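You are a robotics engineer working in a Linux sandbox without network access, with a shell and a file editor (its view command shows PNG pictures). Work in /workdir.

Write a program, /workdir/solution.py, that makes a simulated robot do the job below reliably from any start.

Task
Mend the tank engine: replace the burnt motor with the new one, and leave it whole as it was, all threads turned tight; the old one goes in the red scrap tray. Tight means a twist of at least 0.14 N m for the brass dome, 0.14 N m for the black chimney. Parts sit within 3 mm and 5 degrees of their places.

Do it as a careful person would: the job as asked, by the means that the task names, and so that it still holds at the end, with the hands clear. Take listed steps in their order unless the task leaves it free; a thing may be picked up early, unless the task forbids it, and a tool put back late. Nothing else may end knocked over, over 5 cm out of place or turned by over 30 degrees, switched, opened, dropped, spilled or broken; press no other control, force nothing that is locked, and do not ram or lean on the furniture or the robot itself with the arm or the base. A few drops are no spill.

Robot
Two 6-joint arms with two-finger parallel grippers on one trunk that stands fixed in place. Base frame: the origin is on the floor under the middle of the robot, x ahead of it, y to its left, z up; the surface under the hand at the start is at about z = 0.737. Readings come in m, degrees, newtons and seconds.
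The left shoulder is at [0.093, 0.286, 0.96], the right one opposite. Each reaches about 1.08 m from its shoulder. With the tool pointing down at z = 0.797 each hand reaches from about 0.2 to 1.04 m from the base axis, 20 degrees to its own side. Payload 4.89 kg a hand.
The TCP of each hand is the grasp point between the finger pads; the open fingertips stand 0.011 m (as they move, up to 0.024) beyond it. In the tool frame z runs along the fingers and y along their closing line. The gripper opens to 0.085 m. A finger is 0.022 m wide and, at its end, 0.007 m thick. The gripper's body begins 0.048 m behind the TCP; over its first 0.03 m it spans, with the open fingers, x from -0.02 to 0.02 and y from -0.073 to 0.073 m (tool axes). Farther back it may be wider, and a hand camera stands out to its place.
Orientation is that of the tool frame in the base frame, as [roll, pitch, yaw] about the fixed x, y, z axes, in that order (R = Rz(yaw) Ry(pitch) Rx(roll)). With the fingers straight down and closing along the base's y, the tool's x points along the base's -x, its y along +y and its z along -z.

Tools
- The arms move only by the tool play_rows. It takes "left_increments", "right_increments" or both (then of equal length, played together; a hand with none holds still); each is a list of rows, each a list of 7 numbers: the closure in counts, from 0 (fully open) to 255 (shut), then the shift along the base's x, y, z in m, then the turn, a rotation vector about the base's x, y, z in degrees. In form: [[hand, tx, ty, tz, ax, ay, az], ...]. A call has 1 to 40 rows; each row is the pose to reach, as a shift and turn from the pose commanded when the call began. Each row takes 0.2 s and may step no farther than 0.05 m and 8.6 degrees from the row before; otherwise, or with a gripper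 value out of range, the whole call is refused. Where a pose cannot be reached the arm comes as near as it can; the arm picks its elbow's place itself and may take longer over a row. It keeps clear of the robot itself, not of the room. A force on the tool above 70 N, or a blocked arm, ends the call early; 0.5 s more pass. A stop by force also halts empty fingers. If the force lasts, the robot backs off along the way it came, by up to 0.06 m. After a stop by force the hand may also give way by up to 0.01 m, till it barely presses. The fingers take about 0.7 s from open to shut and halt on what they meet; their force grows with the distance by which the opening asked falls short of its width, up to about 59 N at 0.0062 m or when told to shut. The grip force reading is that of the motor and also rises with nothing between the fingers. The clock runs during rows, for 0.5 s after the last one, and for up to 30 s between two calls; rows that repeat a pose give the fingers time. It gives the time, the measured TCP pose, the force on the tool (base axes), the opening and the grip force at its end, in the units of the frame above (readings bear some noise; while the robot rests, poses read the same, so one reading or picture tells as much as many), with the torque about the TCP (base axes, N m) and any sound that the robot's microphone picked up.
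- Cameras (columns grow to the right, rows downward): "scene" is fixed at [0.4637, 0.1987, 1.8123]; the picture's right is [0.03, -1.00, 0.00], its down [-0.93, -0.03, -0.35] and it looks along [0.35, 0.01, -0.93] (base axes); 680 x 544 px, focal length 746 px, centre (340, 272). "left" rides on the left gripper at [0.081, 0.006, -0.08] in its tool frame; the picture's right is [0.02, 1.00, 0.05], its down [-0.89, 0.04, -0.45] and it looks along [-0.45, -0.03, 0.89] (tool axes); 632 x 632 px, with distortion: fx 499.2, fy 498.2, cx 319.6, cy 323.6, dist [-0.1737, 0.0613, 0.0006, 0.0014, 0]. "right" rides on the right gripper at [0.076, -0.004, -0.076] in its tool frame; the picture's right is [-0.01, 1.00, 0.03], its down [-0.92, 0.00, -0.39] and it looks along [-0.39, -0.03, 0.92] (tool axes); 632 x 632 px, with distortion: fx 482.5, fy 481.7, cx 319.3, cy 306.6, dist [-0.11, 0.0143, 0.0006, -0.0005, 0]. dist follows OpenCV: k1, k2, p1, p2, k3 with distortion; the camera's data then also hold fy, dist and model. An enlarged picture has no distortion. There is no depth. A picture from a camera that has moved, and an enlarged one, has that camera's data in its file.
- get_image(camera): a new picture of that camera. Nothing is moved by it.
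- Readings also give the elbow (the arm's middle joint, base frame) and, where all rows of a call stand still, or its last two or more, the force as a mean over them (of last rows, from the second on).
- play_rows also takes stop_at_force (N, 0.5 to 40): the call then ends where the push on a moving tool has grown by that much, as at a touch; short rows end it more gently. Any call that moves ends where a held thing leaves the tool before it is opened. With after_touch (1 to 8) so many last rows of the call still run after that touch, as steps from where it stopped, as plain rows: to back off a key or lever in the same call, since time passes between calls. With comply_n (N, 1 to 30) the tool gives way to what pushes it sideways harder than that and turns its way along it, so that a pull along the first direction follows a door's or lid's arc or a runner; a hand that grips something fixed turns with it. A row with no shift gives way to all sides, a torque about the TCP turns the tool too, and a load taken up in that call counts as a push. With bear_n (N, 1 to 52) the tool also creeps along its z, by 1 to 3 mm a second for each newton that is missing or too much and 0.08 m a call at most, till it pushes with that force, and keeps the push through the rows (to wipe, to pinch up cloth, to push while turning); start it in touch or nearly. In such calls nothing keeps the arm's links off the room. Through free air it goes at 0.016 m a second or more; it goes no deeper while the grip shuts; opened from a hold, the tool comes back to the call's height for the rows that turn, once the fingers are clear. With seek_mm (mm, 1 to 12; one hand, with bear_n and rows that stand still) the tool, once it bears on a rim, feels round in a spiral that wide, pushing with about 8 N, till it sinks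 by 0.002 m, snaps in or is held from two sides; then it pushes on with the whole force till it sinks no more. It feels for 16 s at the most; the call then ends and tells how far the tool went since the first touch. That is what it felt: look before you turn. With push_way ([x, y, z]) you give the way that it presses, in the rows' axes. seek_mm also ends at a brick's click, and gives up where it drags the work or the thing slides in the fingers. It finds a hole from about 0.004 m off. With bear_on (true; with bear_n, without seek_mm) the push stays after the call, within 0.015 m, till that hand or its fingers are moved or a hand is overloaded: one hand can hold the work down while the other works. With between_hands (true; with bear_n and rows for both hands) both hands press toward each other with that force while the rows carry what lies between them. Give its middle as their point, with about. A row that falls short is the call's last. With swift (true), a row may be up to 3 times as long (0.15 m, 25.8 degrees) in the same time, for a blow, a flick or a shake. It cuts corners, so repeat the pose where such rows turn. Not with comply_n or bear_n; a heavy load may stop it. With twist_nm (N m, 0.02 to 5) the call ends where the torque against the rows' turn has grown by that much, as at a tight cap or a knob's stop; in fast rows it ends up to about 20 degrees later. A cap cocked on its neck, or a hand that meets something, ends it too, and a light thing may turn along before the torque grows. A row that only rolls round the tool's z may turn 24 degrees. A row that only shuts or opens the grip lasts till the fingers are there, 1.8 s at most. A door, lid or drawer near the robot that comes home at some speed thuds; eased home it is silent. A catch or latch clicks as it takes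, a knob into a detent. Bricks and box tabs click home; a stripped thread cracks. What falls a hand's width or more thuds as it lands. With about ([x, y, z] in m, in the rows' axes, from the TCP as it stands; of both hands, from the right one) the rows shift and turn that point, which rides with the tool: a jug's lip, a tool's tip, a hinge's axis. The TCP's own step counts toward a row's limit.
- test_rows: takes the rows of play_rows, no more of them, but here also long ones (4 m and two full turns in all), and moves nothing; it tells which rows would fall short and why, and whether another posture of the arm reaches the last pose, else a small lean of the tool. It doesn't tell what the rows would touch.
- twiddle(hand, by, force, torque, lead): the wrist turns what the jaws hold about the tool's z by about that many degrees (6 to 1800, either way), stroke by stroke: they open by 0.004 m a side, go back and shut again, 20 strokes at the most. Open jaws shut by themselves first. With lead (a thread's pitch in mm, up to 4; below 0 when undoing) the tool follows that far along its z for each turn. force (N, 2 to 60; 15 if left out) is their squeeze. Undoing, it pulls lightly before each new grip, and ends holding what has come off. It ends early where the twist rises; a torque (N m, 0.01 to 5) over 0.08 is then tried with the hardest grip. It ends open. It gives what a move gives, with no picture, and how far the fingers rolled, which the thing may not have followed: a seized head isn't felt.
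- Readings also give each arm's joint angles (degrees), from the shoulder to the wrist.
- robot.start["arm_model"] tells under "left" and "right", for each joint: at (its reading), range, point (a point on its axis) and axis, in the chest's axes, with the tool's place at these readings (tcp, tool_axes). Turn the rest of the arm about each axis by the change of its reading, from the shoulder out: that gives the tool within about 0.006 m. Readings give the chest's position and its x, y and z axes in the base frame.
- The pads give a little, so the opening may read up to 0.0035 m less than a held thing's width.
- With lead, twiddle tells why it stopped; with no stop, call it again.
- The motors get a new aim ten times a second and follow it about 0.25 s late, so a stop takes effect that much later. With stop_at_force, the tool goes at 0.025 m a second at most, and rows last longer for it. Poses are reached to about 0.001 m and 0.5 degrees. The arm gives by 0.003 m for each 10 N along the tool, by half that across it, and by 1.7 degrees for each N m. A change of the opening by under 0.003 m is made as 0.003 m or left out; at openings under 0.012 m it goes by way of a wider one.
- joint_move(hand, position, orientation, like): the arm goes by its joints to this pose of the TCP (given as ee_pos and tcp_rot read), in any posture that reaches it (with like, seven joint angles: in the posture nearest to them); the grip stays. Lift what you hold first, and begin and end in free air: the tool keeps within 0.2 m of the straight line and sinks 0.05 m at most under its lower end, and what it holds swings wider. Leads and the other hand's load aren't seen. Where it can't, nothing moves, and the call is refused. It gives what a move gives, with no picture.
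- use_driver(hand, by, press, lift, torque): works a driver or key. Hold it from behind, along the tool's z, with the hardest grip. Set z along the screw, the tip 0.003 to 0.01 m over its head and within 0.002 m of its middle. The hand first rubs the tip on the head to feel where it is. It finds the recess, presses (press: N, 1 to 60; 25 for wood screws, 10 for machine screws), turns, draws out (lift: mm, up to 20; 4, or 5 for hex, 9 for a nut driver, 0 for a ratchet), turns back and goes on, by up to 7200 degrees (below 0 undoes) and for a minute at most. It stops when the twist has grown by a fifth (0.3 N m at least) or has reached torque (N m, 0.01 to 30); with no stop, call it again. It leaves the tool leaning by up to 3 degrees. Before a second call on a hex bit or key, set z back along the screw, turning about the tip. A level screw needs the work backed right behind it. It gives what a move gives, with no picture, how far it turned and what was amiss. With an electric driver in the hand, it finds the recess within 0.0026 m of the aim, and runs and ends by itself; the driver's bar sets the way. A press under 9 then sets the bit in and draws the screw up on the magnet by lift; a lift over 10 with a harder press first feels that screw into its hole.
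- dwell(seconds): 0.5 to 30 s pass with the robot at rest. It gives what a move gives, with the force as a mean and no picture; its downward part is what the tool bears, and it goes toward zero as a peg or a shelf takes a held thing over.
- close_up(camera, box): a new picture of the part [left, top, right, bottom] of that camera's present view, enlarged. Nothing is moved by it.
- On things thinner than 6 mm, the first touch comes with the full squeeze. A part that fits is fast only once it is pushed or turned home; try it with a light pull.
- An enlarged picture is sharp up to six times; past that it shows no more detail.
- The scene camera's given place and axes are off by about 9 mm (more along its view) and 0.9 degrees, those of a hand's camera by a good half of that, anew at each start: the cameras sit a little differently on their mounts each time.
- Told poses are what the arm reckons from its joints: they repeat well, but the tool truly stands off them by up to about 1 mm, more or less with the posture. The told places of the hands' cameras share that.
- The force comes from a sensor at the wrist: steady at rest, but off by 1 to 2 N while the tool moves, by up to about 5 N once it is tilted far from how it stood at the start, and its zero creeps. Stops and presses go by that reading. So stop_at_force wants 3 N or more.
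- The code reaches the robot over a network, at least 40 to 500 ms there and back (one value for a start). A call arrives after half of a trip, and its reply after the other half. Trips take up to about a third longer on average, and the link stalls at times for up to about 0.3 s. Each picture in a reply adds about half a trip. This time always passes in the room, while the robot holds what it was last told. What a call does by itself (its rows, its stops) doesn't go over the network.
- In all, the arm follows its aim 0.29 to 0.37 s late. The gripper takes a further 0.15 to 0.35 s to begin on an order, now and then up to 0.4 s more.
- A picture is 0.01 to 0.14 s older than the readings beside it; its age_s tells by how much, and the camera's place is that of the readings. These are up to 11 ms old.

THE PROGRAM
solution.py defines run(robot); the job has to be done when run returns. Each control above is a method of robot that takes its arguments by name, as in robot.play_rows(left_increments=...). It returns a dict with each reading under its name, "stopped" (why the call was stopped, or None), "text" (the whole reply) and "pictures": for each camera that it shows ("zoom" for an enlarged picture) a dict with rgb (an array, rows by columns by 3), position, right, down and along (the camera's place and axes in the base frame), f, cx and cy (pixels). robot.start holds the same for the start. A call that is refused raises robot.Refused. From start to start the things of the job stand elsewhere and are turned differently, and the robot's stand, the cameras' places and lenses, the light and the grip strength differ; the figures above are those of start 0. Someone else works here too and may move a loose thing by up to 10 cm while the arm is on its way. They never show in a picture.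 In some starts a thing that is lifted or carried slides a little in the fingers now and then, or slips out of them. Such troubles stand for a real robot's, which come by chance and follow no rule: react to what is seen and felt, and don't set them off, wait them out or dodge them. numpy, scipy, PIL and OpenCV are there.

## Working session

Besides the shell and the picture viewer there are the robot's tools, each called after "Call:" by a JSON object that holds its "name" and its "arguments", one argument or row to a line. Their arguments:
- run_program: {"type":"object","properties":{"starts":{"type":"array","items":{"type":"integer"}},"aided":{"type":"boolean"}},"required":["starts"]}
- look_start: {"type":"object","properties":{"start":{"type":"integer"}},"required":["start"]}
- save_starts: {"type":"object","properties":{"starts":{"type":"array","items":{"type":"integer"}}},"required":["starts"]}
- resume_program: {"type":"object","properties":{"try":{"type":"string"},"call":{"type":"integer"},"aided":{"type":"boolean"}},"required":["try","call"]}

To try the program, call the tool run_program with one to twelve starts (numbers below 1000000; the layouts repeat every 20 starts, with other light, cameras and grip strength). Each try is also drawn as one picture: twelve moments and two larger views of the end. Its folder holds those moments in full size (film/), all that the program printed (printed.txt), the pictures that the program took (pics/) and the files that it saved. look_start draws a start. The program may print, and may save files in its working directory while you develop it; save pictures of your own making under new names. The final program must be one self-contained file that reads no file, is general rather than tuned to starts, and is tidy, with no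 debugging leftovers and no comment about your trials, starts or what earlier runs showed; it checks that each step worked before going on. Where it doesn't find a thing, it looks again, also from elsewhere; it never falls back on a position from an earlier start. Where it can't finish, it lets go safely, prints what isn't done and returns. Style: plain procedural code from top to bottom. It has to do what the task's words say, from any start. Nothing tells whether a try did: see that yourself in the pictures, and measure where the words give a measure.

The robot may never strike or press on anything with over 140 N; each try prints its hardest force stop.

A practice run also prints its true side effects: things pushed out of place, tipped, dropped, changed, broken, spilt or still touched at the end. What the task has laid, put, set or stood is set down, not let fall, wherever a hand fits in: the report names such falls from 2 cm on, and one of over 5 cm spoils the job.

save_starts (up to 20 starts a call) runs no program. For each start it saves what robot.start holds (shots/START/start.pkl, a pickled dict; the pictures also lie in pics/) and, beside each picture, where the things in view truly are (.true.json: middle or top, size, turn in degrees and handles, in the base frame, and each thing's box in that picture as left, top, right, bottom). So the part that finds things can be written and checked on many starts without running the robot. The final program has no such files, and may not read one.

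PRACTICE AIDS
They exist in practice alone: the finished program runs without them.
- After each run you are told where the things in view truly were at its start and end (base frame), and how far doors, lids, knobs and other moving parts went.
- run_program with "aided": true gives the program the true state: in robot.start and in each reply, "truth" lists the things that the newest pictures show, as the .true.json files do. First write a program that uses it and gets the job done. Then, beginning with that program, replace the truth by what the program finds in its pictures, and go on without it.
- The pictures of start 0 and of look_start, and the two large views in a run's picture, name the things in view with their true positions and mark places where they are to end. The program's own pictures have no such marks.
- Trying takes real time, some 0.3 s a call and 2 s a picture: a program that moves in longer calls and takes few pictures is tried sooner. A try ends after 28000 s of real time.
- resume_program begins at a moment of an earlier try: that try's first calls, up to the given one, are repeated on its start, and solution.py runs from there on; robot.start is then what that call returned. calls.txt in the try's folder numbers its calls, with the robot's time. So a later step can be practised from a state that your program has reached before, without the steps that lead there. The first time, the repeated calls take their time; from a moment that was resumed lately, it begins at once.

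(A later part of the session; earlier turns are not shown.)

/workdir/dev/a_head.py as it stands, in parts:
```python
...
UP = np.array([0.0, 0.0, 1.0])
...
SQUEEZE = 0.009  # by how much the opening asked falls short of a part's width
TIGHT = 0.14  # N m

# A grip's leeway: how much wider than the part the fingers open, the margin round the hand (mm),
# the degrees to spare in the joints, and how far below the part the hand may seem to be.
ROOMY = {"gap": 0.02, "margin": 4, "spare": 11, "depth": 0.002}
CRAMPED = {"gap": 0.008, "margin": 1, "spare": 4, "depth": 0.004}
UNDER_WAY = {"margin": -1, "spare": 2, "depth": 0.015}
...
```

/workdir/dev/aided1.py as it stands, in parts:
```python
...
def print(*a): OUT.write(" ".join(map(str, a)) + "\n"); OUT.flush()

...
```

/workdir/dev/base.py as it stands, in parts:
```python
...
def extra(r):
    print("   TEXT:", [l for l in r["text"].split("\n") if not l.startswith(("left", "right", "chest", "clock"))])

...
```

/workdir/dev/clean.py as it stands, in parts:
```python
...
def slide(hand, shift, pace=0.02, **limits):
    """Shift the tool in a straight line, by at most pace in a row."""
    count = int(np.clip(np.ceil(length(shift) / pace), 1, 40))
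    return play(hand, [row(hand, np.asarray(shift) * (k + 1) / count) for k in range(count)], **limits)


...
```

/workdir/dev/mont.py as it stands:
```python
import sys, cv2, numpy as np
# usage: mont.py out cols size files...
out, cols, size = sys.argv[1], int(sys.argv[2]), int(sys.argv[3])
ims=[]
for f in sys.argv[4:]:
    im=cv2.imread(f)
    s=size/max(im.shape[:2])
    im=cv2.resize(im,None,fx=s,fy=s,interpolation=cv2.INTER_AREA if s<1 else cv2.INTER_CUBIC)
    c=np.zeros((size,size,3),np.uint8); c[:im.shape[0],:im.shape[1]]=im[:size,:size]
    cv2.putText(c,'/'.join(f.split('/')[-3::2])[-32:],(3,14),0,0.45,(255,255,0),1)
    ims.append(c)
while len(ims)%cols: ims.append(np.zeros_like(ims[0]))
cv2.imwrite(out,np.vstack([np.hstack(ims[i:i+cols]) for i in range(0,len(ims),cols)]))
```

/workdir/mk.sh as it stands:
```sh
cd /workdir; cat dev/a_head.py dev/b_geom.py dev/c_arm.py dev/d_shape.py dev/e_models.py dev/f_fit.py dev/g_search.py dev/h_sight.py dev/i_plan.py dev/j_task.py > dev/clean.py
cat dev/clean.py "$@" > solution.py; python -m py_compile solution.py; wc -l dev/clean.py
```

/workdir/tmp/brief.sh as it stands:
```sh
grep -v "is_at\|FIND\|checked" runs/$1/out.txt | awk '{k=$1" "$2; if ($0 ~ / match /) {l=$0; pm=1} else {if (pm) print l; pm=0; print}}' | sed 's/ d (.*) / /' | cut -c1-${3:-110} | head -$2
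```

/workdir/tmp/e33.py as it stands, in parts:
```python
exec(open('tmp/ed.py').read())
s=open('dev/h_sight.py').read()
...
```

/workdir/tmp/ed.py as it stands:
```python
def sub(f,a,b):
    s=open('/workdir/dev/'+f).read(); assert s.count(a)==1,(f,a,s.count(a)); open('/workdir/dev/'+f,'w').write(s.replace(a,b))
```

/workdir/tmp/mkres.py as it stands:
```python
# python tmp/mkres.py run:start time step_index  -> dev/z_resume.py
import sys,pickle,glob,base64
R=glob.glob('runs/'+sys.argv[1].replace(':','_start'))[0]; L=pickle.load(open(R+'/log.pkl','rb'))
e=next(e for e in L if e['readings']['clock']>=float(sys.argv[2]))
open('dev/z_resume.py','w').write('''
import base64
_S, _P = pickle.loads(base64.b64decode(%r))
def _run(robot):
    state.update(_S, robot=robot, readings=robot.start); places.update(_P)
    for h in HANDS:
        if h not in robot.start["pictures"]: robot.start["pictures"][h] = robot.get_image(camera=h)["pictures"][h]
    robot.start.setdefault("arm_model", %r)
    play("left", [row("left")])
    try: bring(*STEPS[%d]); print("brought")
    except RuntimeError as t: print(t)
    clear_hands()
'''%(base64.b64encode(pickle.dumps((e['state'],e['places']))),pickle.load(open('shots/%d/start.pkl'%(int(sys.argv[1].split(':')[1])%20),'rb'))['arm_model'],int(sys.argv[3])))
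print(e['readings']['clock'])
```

View /workdir/tmp/m.png

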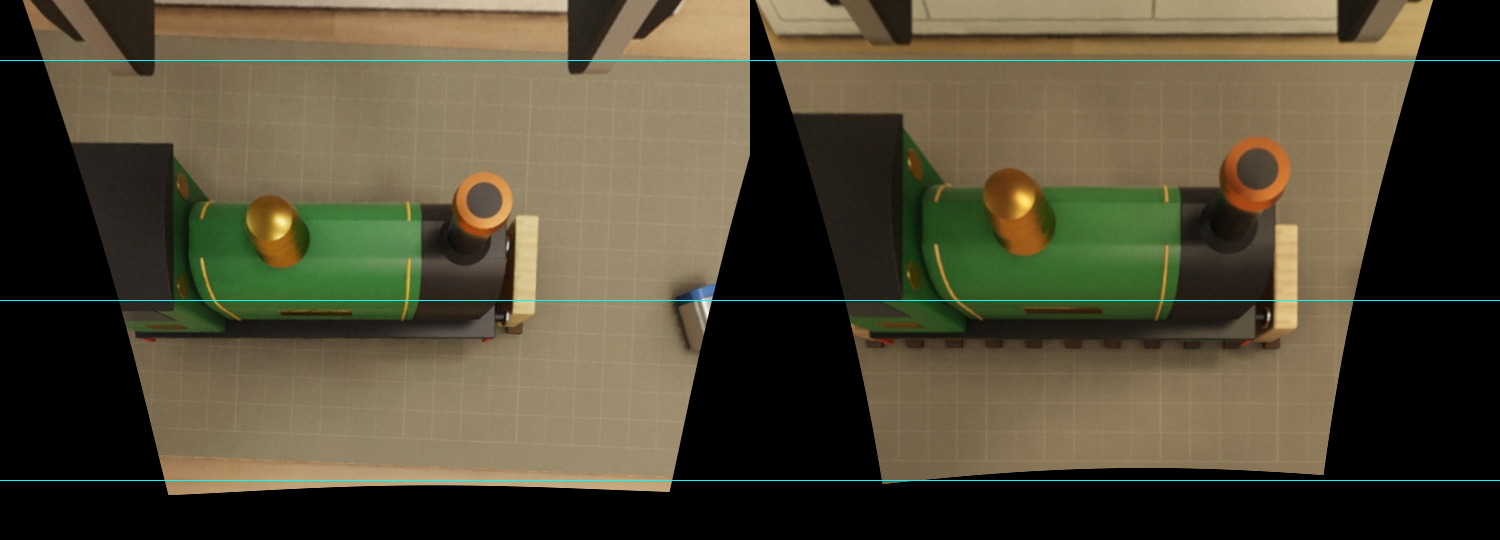

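```bash
cd /workdir && python - <<'EOF'
exec(open('tmp/ed.py').read())
sub('a_head.py','''TIGHT = 0.14  # N m

# How far the hand bears down on a tight nut, so that its twist does not turn the engine off the rails.
# The chimney stands beyond the front axle, where a push would only lift the rear wheels.
BEAR_DOWN = {"dome": 0.003, "chimney": 0.0}
''','''TIGHT = 0.14  # N m
''')
sub('j_task.py','''    slide(hand, -BEAR_DOWN[grip["name"]] * UP)
''','')
EOF
sed -i 's/try: \[(bring(\*s), check_engine()) for s in STEPS\[%d:\]\]; print("brought")/try: bring(*STEPS[%d]); print("brought")/' tmp/mkres.py
python tmp/mkres.py 031:145 356.3 4 && sed -i 's/^    try: bring/    find("burnt motor", places["engine"][:2, 3]); check_engine()\n    try: bring/' dev/z_resume.py && sh mk.sh dev/z_log.py dev/z_resume.py; cmp dev/clean.py dev/clean_v8.py && echo same_as_v8; tail -5 dev/z_resume.py | cut -c1-100
```

```text
356.4
1525 dev/clean.py
same_as_v8
    play("left", [row("left")])
    find("burnt motor", places["engine"][:2, 3]); check_engine()
    try: bring(*STEPS[4]); print("brought")
    except RuntimeError as t: print(t)
    clear_hands()
```

Call:
{"name": "resume_program", "arguments": {
  "try": "030_start145",
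  "call": 146
}}

```text
start 145: the program ran to its end; ended at 526 s after 67 calls; force stops 0; side effects: none; picture: runs/034_start145/film.png
truly, at the start (base frame, m): new motor middle [0.723, -0.447, 0.77], turned 51.0 degrees; saddle tank boiler middle [0.774, -0.253, 0.836], turned -105.0 degrees; brass dome middle [0.782, -0.22, 0.874], turned -34.0 degrees; black chimney middle [0.761, -0.302, 0.88], turned -105.0 degrees; engine scrap top [0.91, 0.009, 0.763], turned -69.0 degrees; tank engine chassis middle [0.78, -0.228, 0.824], turned -105.0 degrees
truly, at the end (base frame, m): new motor middle [0.723, -0.447, 0.77], turned 51.0 degrees; brass clamp bar middle [0.615, -0.011, 0.751], turned -104.0 degrees; saddle tank boiler middle [0.568, -0.188, 0.772], turned -104.0 degrees; brass dome middle [0.693, -0.196, 0.771], turned -5.0 degrees; black chimney middle [0.672, -0.281, 0.777], turned -68.0 degrees; burnt motor middle [0.912, 0.011, 0.774], turned 120.0 degrees; engine scrap top [0.91, 0.009, 0.763], turned -69.0 degrees
brought
```

```bash
cd /workdir && sh tmp/brief.sh 034_start145 90 190
```

```text
 349.8     v1 burnt motor match 0.88 (778.5 -271.6 824.9 | yaw -134.8 tilt 89.9) 
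 349.8 Error rival burnt motor 0.47 0.88
 349.8   FOUND burnt motor (9.0 9.4 15.3 | yaw -30.2 tilt 89.9)
 372.9 BRING ('burnt motor', 'tray')
 372.9 Error no grip
 372.9 Error make_room burnt motor
 379.8     v5 burnt motor match 0.95 (778.4 -272.7 825.9 | yaw -134.9 tilt 90.0) 
 392.0 Error dragged burnt motor [ 0.04  -0.069 -0.   ]
 398.9     v7 burnt motor match 0.91 (775.6 -270.7 825.5 | yaw -145.0 tilt 89.9) 
 398.9 Error rival burnt motor 0.59 0.91
 398.9   FOUND burnt motor (8.9 6.4 15.9 | yaw -40.3 tilt 89.9)
 421.2   grip right (-5.5 14.2 15.0 | yaw 90.0 tilt 90.0) 0.02
 429.2     v11 burnt motor match 0.95 (775.6 -271.7 826.0 | yaw -145.2 tilt 90.0) 
 439.2   take True
 449.7   lower down (-215.5 -92.2 -37.4 | yaw 0.0 tilt 90.0) True short 1.4
 453.4     v12 burnt motor match 0.82 (736.8 -29.6 773.1 | yaw -104.5 tilt 90.0) 
 472.5   grip left (-5.5 11.6 23.2 | yaw -90.0 tilt 55.0) 0.02
 481.7     v16 burnt motor match 0.93 (735.6 -28.6 772.2 | yaw -104.8 tilt 90.0) 
 491.7   take True
 503.5     v18 tray match 0.91 (909.7 9.7 757.6 | yaw 111.2 tilt 0.2) 
 503.5   FOUND tray (-296.4 65.0 -51.9 | yaw -144.2 tilt 0.2)
 515.0   lower down (-299.9 61.5 -47.9 | yaw -134.8 tilt 0.2) True short 4.9
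 519.0     v19 burnt motor match 0.95 (909.3 14.9 764.3 | yaw 120.4 tilt 0.4) 
 525.7 END cpu 26 views 20 calls 45
```

```bash
cd /workdir && sh mk.sh && cmp solution.py runs/030_start140/solution.py && echo identical_to_run_030; grep -n "open(\|pickle\|truth\|_log" solution.py
```

```text
1525 dev/clean.py
identical_to_run_030
```

Call:
{"name": "run_program", "arguments": {
  "starts": [148,149,150,151,152,153,154,156,157,158]
}}

```text
start 148: the program ran to its end; ended at 675 s after 314 calls; force stops 0; side effects: none; picture: runs/035_start148/film.png
truly, at the start (base frame, m): new motor middle [0.659, -0.068, 0.754], turned -112.0 degrees; saddle tank boiler middle [0.72, 0.143, 0.819], turned -82.0 degrees; brass dome middle [0.716, 0.176, 0.857], turned 175.0 degrees; black chimney middle [0.727, 0.094, 0.862], turned -82.0 degrees; engine scrap top [0.76, 0.445, 0.748], turned -32.0 degrees; tank engine chassis middle [0.717, 0.168, 0.808], turned -82.0 degrees; red scrap tray middle [0.76, 0.445, 0.756], turned -32.0 degrees
truly, at the end (base frame, m): saddle tank boiler middle [0.72, 0.143, 0.819], turned -83.0 degrees; brass dome middle [0.716, 0.176, 0.856], turned 14.0 degrees; black chimney middle [0.726, 0.095, 0.862], turned 88.0 degrees; burnt motor middle [0.76, 0.445, 0.758], turned -82.0 degrees; engine scrap top [0.76, 0.445, 0.748], turned -32.0 degrees
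The engine is mended, both nuts are tight and the burnt motor is in the scrap tray.

start 149: the program ran to its end; ended at 672 s after 345 calls; force stops 0; side effects: none; picture: runs/035_start149/film.png
truly, at the start (base frame, m): new motor middle [0.732, -0.118, 0.763], turned 4.0 degrees; saddle tank boiler middle [0.738, 0.171, 0.827], turned -81.0 degrees; brass dome middle [0.733, 0.203, 0.864], turned -81.0 degrees; black chimney middle [0.746, 0.122, 0.87], turned -81.0 degrees; engine scrap top [0.775, 0.446, 0.757], turned -85.0 degrees; tank engine chassis middle [0.734, 0.196, 0.816], turned -81.0 degrees
truly, at the end (base frame, m): saddle tank boiler middle [0.738, 0.171, 0.827], turned -81.0 degrees; brass dome middle [0.733, 0.204, 0.864], turned -128.0 degrees; black chimney middle [0.745, 0.123, 0.87], turned -122.0 degrees; burnt motor middle [0.774, 0.445, 0.767], turned -81.0 degrees; engine scrap top [0.775, 0.446, 0.757], turned -85.0 degrees
The engine is mended, both nuts are tight and the burnt motor is in the scrap tray.

start 150: the program ran to its end; ended at 609 s after 335 calls; force stops 0; side effects: none; picture: runs/035_start150/film.png
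truly, at the start (base frame, m): new motor middle [0.774, -0.083, 0.757], turned 135.0 degrees; saddle tank boiler middle [0.759, 0.19, 0.821], turned -76.0 degrees; brass dome middle [0.751, 0.222, 0.858], turned 23.0 degrees; black chimney middle [0.771, 0.143, 0.864], turned -119.0 degrees; engine scrap top [0.752, 0.485, 0.751], turned 169.0 degrees; tank engine chassis middle [0.753, 0.214, 0.81], turned -76.0 degrees; red scrap tray middle [0.752, 0.485, 0.759], turned 169.0 degrees
truly, at the end (base frame, m): saddle tank boiler middle [0.759, 0.19, 0.821], turned -77.0 degrees; brass dome middle [0.751, 0.222, 0.858], turned -88.0 degrees; black chimney middle [0.77, 0.143, 0.863], turned 170.0 degrees; burnt motor middle [0.751, 0.487, 0.761], turned -76.0 degrees; engine scrap top [0.752, 0.485, 0.751], turned 169.0 degrees
The engine is mended, both nuts are tight and the burnt motor is in the scrap tray.

start 151: the program ran to its end; ended at 657 s after 350 calls; force stops 0; side effects: none; picture: runs/035_start151/film.png
truly, at the start (base frame, m): new motor middle [0.531, -0.385, 0.755], turned -142.0 degrees; saddle tank boiler middle [0.705, -0.18, 0.832], turned -98.0 degrees; brass dome middle [0.709, -0.148, 0.869], turned 32.0 degrees; black chimney middle [0.698, -0.229, 0.875], turned -98.0 degrees; engine scrap top [0.802, 0.076, 0.763], turned 6.0 degrees; tank engine chassis middle [0.708, -0.156, 0.821], turned -98.0 degrees; red scrap tray middle [0.802, 0.076, 0.771], turned 6.0 degrees; engine project board middle [0.727, -0.158, 0.774], turned -98.0 degrees
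truly, at the end (base frame, m): brass clamp bar middle [0.703, -0.187, 0.833], turned -98.0 degrees; saddle tank boiler middle [0.704, -0.179, 0.832], turned -98.0 degrees; brass dome middle [0.709, -0.147, 0.869], turned 135.0 degrees; black chimney middle [0.698, -0.227, 0.875], turned -26.0 degrees; burnt motor middle [0.804, 0.077, 0.773], turned -97.0 degrees; engine scrap top [0.802, 0.076, 0.763], turned 6.0 degrees
The engine is mended, both nuts are tight and the burnt motor is in the scrap tray.

start 152: the program ran to its end; ended at 666 s after 326 calls; force stops 0; side effects: none; picture: runs/035_start152/film.png
truly, at the start (base frame, m): new motor middle [0.689, -0.339, 0.761], turned -133.0 degrees; saddle tank boiler middle [0.806, -0.112, 0.823], turned -91.0 degrees; brass dome middle [0.806, -0.08, 0.86], turned 118.0 degrees; black chimney middle [0.805, -0.159, 0.866], turned -131.0 degrees; engine scrap top [0.869, 0.157, 0.755], turned -169.0 degrees
truly, at the end (base frame, m): saddle tank boiler middle [0.805, -0.113, 0.823], turned -91.0 degrees; brass dome middle [0.806, -0.081, 0.859], turned -155.0 degrees; black chimney middle [0.805, -0.16, 0.865], turned -39.0 degrees; burnt motor middle [0.868, 0.159, 0.765], turned -91.0 degrees; engine scrap top [0.869, 0.157, 0.755], turned -169.0 degrees
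The engine is mended, both nuts are tight and the burnt motor is in the scrap tray.

start 153: the program ran to its end; ended at 738 s after 349 calls; force stops 0; side effects: none; picture: runs/035_start153/film.png
truly, at the start (base frame, m): new motor middle [0.763, -0.36, 0.765], turned 18.0 degrees; saddle tank boiler middle [0.818, -0.151, 0.83], turned -93.0 degrees; brass dome middle [0.82, -0.118, 0.867], turned -93.0 degrees; black chimney middle [0.815, -0.2, 0.873], turned -93.0 degrees; engine scrap top [0.899, 0.115, 0.759], turned 21.0 degrees; tank engine chassis middle [0.819, -0.126, 0.819], turned -93.0 degrees
truly, at the end (base frame, m): saddle tank boiler middle [0.818, -0.152, 0.83], turned -94.0 degrees; brass dome middle [0.82, -0.119, 0.867], turned 126.0 degrees; black chimney middle [0.814, -0.201, 0.873], turned 128.0 degrees; burnt motor middle [0.899, 0.117, 0.769], turned -93.0 degrees; engine scrap top [0.899, 0.115, 0.759], turned 21.0 degrees
The engine is mended, both nuts are tight and the burnt motor is in the scrap tray.

start 154: the program ran to its end; ended at 694 s after 397 calls; force stops 0; side effects: none; picture: runs/035_start154/film.png
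truly, at the start (base frame, m): new motor middle [0.66, -0.299, 0.756], turned -82.0 degrees; saddle tank boiler middle [0.793, -0.129, 0.82], turned -101.0 degrees; brass dome middle [0.799, -0.097, 0.857], turned 162.0 degrees; black chimney middle [0.784, -0.177, 0.862], turned -101.0 degrees; engine scrap top [0.928, 0.156, 0.75], turned 121.0 degrees; tank engine chassis middle [0.797, -0.104, 0.809], turned -101.0 degrees
truly, at the end (base frame, m): saddle tank boiler middle [0.792, -0.128, 0.82], turned -101.0 degrees; brass dome middle [0.799, -0.095, 0.856], turned -64.0 degrees; black chimney middle [0.783, -0.175, 0.862], turned 58.0 degrees; burnt motor middle [0.929, 0.158, 0.76], turned -101.0 degrees; engine scrap top [0.928, 0.156, 0.75], turned 121.0 degrees
The engine is mended, both nuts are tight and the burnt motor is in the scrap tray.

start 156: the program ran to its end; ended at 772 s after 325 calls; force stops 0; side effects: none; picture: runs/035_start156/film.png
truly, at the start (base frame, m): new motor middle [0.674, -0.043, 0.748], turned 84.0 degrees; saddle tank boiler middle [0.795, 0.151, 0.826], turned -81.0 degrees; brass dome middle [0.79, 0.184, 0.864], turned -81.0 degrees; black chimney middle [0.803, 0.102, 0.87], turned -143.0 degrees; engine scrap top [0.822, 0.46, 0.756], turned -112.0 degrees; tank engine chassis middle [0.791, 0.176, 0.815], turned -81.0 degrees
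truly, at the end (base frame, m): saddle tank boiler middle [0.795, 0.151, 0.826], turned -82.0 degrees; brass dome middle [0.79, 0.184, 0.864], turned 68.0 degrees; black chimney middle [0.803, 0.102, 0.869], turned 66.0 degrees; burnt motor middle [0.823, 0.462, 0.766], turned -81.0 degrees; engine scrap top [0.822, 0.46, 0.756], turned -112.0 degrees
The engine is mended, both nuts are tight and the burnt motor is in the scrap tray.

start 157: the program ran to its end; ended at 596 s after 306 calls; force stops 0; side effects: none; picture: runs/035_start157/film.png
truly, at the start (base frame, m): new motor middle [0.714, -0.464, 0.77], turned -160.0 degrees; saddle tank boiler middle [0.767, -0.295, 0.836], turned -101.0 degrees; brass dome middle [0.774, -0.262, 0.875], turned -12.0 degrees; black chimney middle [0.758, -0.345, 0.881], turned -40.0 degrees; engine scrap top [0.907, -0.015, 0.763], turned -55.0 degrees; tank engine chassis middle [0.772, -0.269, 0.825], turned -101.0 degrees; engine project board middle [0.792, -0.273, 0.776], turned -101.0 degrees
truly, at the end (base frame, m): saddle tank boiler middle [0.767, -0.295, 0.836], turned -102.0 degrees; brass dome middle [0.774, -0.262, 0.875], turned 150.0 degrees; black chimney middle [0.757, -0.345, 0.881], turned 129.0 degrees; burnt motor middle [0.908, -0.013, 0.774], turned -101.0 degrees; engine scrap top [0.907, -0.015, 0.763], turned -55.0 degrees
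The engine is mended, both nuts are tight and the burnt motor is in the scrap tray.

start 158: the program ran to its end; ended at 565 s after 302 calls; force stops 0; side effects: none; picture: runs/035_start158/film.png
truly, at the start (base frame, m): new motor middle [0.665, -0.241, 0.766], turned -7.0 degrees; saddle tank boiler middle [0.697, -0.021, 0.829], turned -81.0 degrees; brass dome middle [0.692, 0.011, 0.866], turned 114.0 degrees; black chimney middle [0.705, -0.068, 0.871], turned -164.0 degrees; engine scrap top [0.728, 0.262, 0.76], turned -90.0 degrees; tank engine chassis middle [0.694, 0.004, 0.818], turned -81.0 degrees; red scrap tray middle [0.728, 0.262, 0.768], turned -90.0 degrees
truly, at the end (base frame, m): saddle tank boiler middle [0.697, -0.021, 0.829], turned -82.0 degrees; brass dome middle [0.693, 0.011, 0.865], turned 154.0 degrees; black chimney middle [0.704, -0.069, 0.871], turned -116.0 degrees; burnt motor middle [0.729, 0.262, 0.77], turned -81.0 degrees; engine scrap top [0.728, 0.262, 0.76], turned -90.0 degrees
The engine is mended, both nuts are tight and the burnt motor is in the scrap tray.
```

```bash
cd /workdir && cat > tmp/t51.py <<'EOF'
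import cv2,glob,numpy as np
tiles=[];extra=[]
for R in sorted(glob.glob('runs/030_*'))+sorted(glob.glob('runs/035_*')):
    fs=[f for f in sorted(glob.glob(R+'/pics/*.png')) if '/000_' not in f]
    calls=[l.split() for l in open(R+'/calls.txt') if l[0].isdigit()]
    pc=[(k,c) for k,c in enumerate(calls) if c[3] in('get_image','close_up')]
    def blue(f):
        h=cv2.cvtColor(cv2.imread(f),cv2.COLOR_BGR2HSV)[130:500,130:500]
        return ((h[...,0]>100)&(h[...,0]<125)&(h[...,1]>120)&(h[...,2]>70)).mean()
    zs=[k for k,f in enumerate(fs) if 'zoom' in f]
    gaps=[(zs[i+1]-zs[i],zs[i]) for i in range(len(zs)-1) if zs[i+1]-zs[i]>=8]
    k=max(z for g,z in gaps if blue(fs[z])>0.003) if any(blue(fs[z])>0.003 for g,z in gaps) else gaps[-1][1]
    t=np.hstack([cv2.resize(cv2.imread(fs[k]),(195,195),interpolation=cv2.INTER_AREA),cv2.resize(cv2.imread(fs[k+4])[60:520,90:550],(195,195),interpolation=cv2.INTER_AREA)])
    cv2.putText(t,R[-3:],(3,16),0,.6,(255,255,0),2); tiles.append(t)
    finds=[(i,c[1]) for i,(j,c) in enumerate(pc) if c[3]=='close_up' and calls[j-1][3]=='get_image' and float(c[1])-float(calls[j-1][1])>1.8]
    print(R[-3:],len(fs)==len(pc),[t for i,t in finds])
    for i,tt in finds[1:]:
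        if R[-3:]=='145' and 380<float(tt)<650: continue
        e=cv2.resize(cv2.imread(fs[i]),(195,195),interpolation=cv2.INTER_AREA); cv2.putText(e,R[-3:]+' '+tt,(3,16),0,.55,(255,255,0),2); extra.append(e)
cv2.imwrite('tmp/m.png',np.vstack([np.hstack(tiles[i:i+4]) for i in range(0,20,4)]))
while len(extra)%8: extra.append(extra[0]*0)
cv2.imwrite('tmp/a.png',np.vstack([np.hstack(extra[i:i+8]) for i in range(0,len(extra),8)]))
EOF
python tmp/t51.py
```

```text
140 True ['64.2']
141 True ['61.1', '338.6']
142 True ['59.1']
143 True ['62.5', '502.6']
144 True ['63.7', '328.8', '341.2', '362.5', '501.6']
145 True ['70.1', '351.8', '402.0', '454.9', '507.5', '559.8', '607.9', '875.3']
146 True ['53.6']
147 True ['63.5', '133.6', '142.1', '155.2', '199.1']
155 True ['58.1']
159 True ['62.6']
148 True ['63.9']
149 True ['57.3']
150 True ['54.6']
151 True ['57.0', '335.1']
152 True ['63.8']
153 True ['66.5']
154 True ['57.9']
156 True ['71.6', '638.7']
157 True ['61.2']
158 True ['57.2']
```

View /workdir/tmp/m.png

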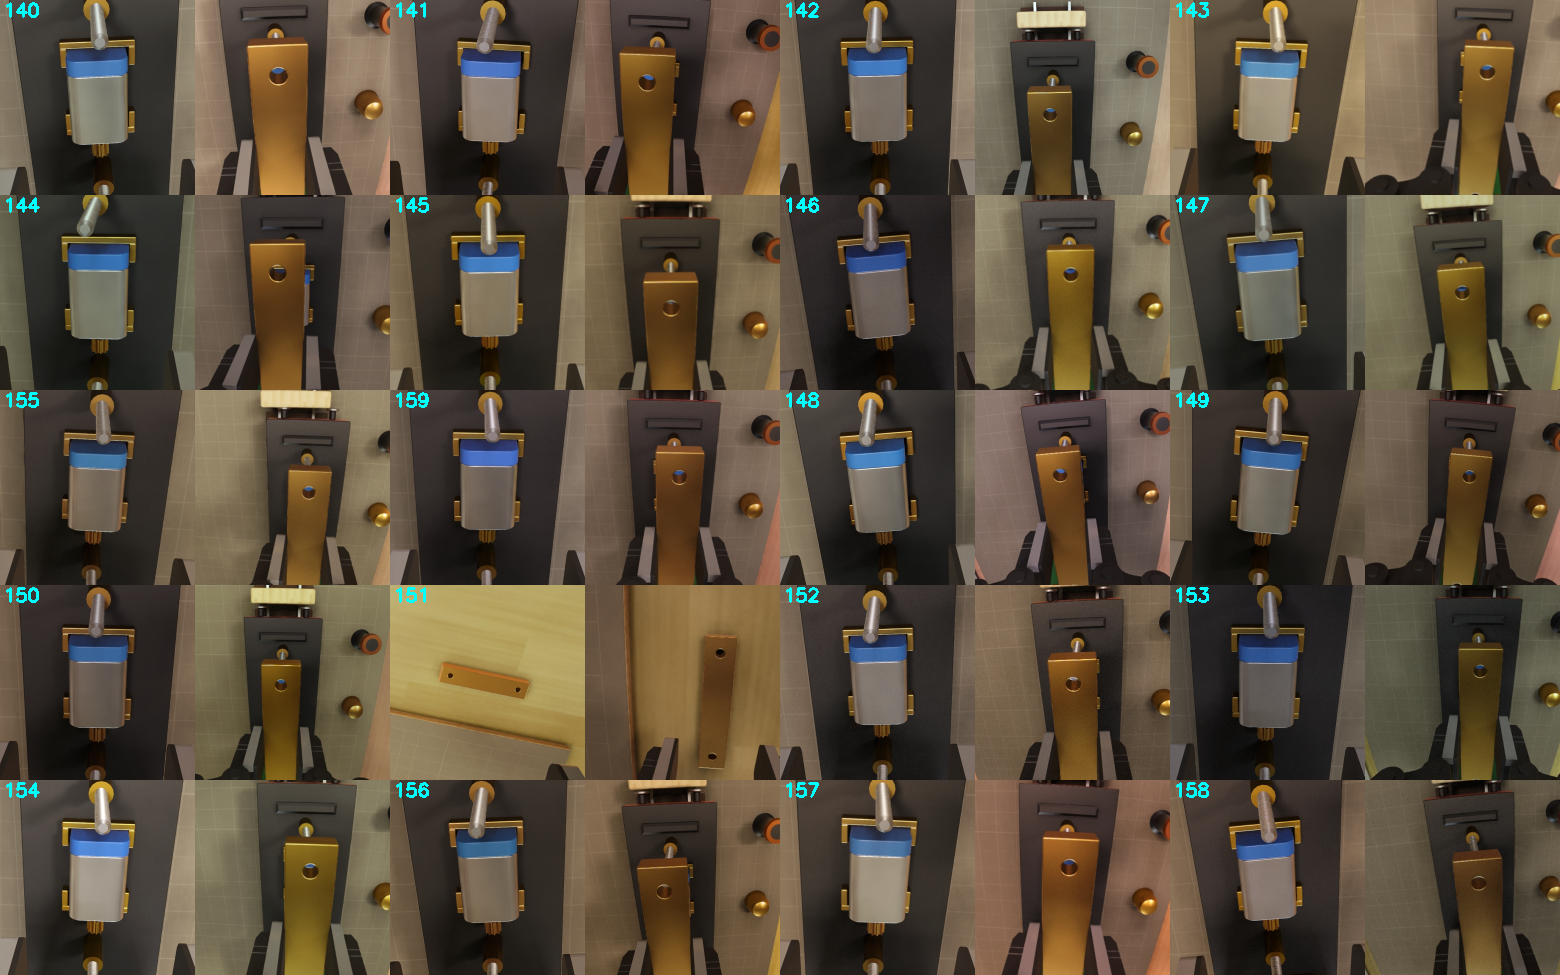

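View /workdir/tmp/a.png

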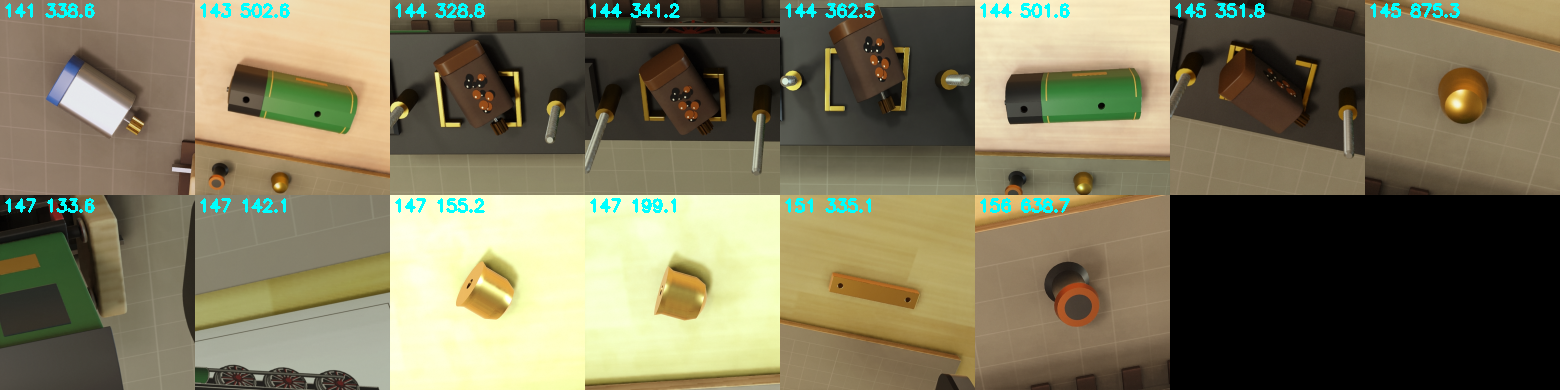

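```bash
cd /workdir && P=runs/035_start151/pics; python dev/mont.py tmp/m.png 6 250 $(ls $P/*zoom.png | tail -10 | head -5) $(ls runs/035_start151/film/* | tail -1); cmp solution.py runs/035_start158/solution.py && echo final_is_tested_build
```

```text
final_is_tested_build
```

View /workdir/tmp/m.png

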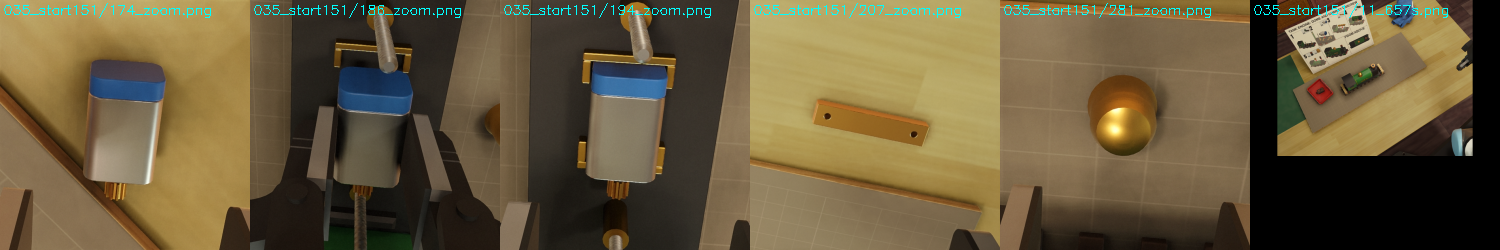

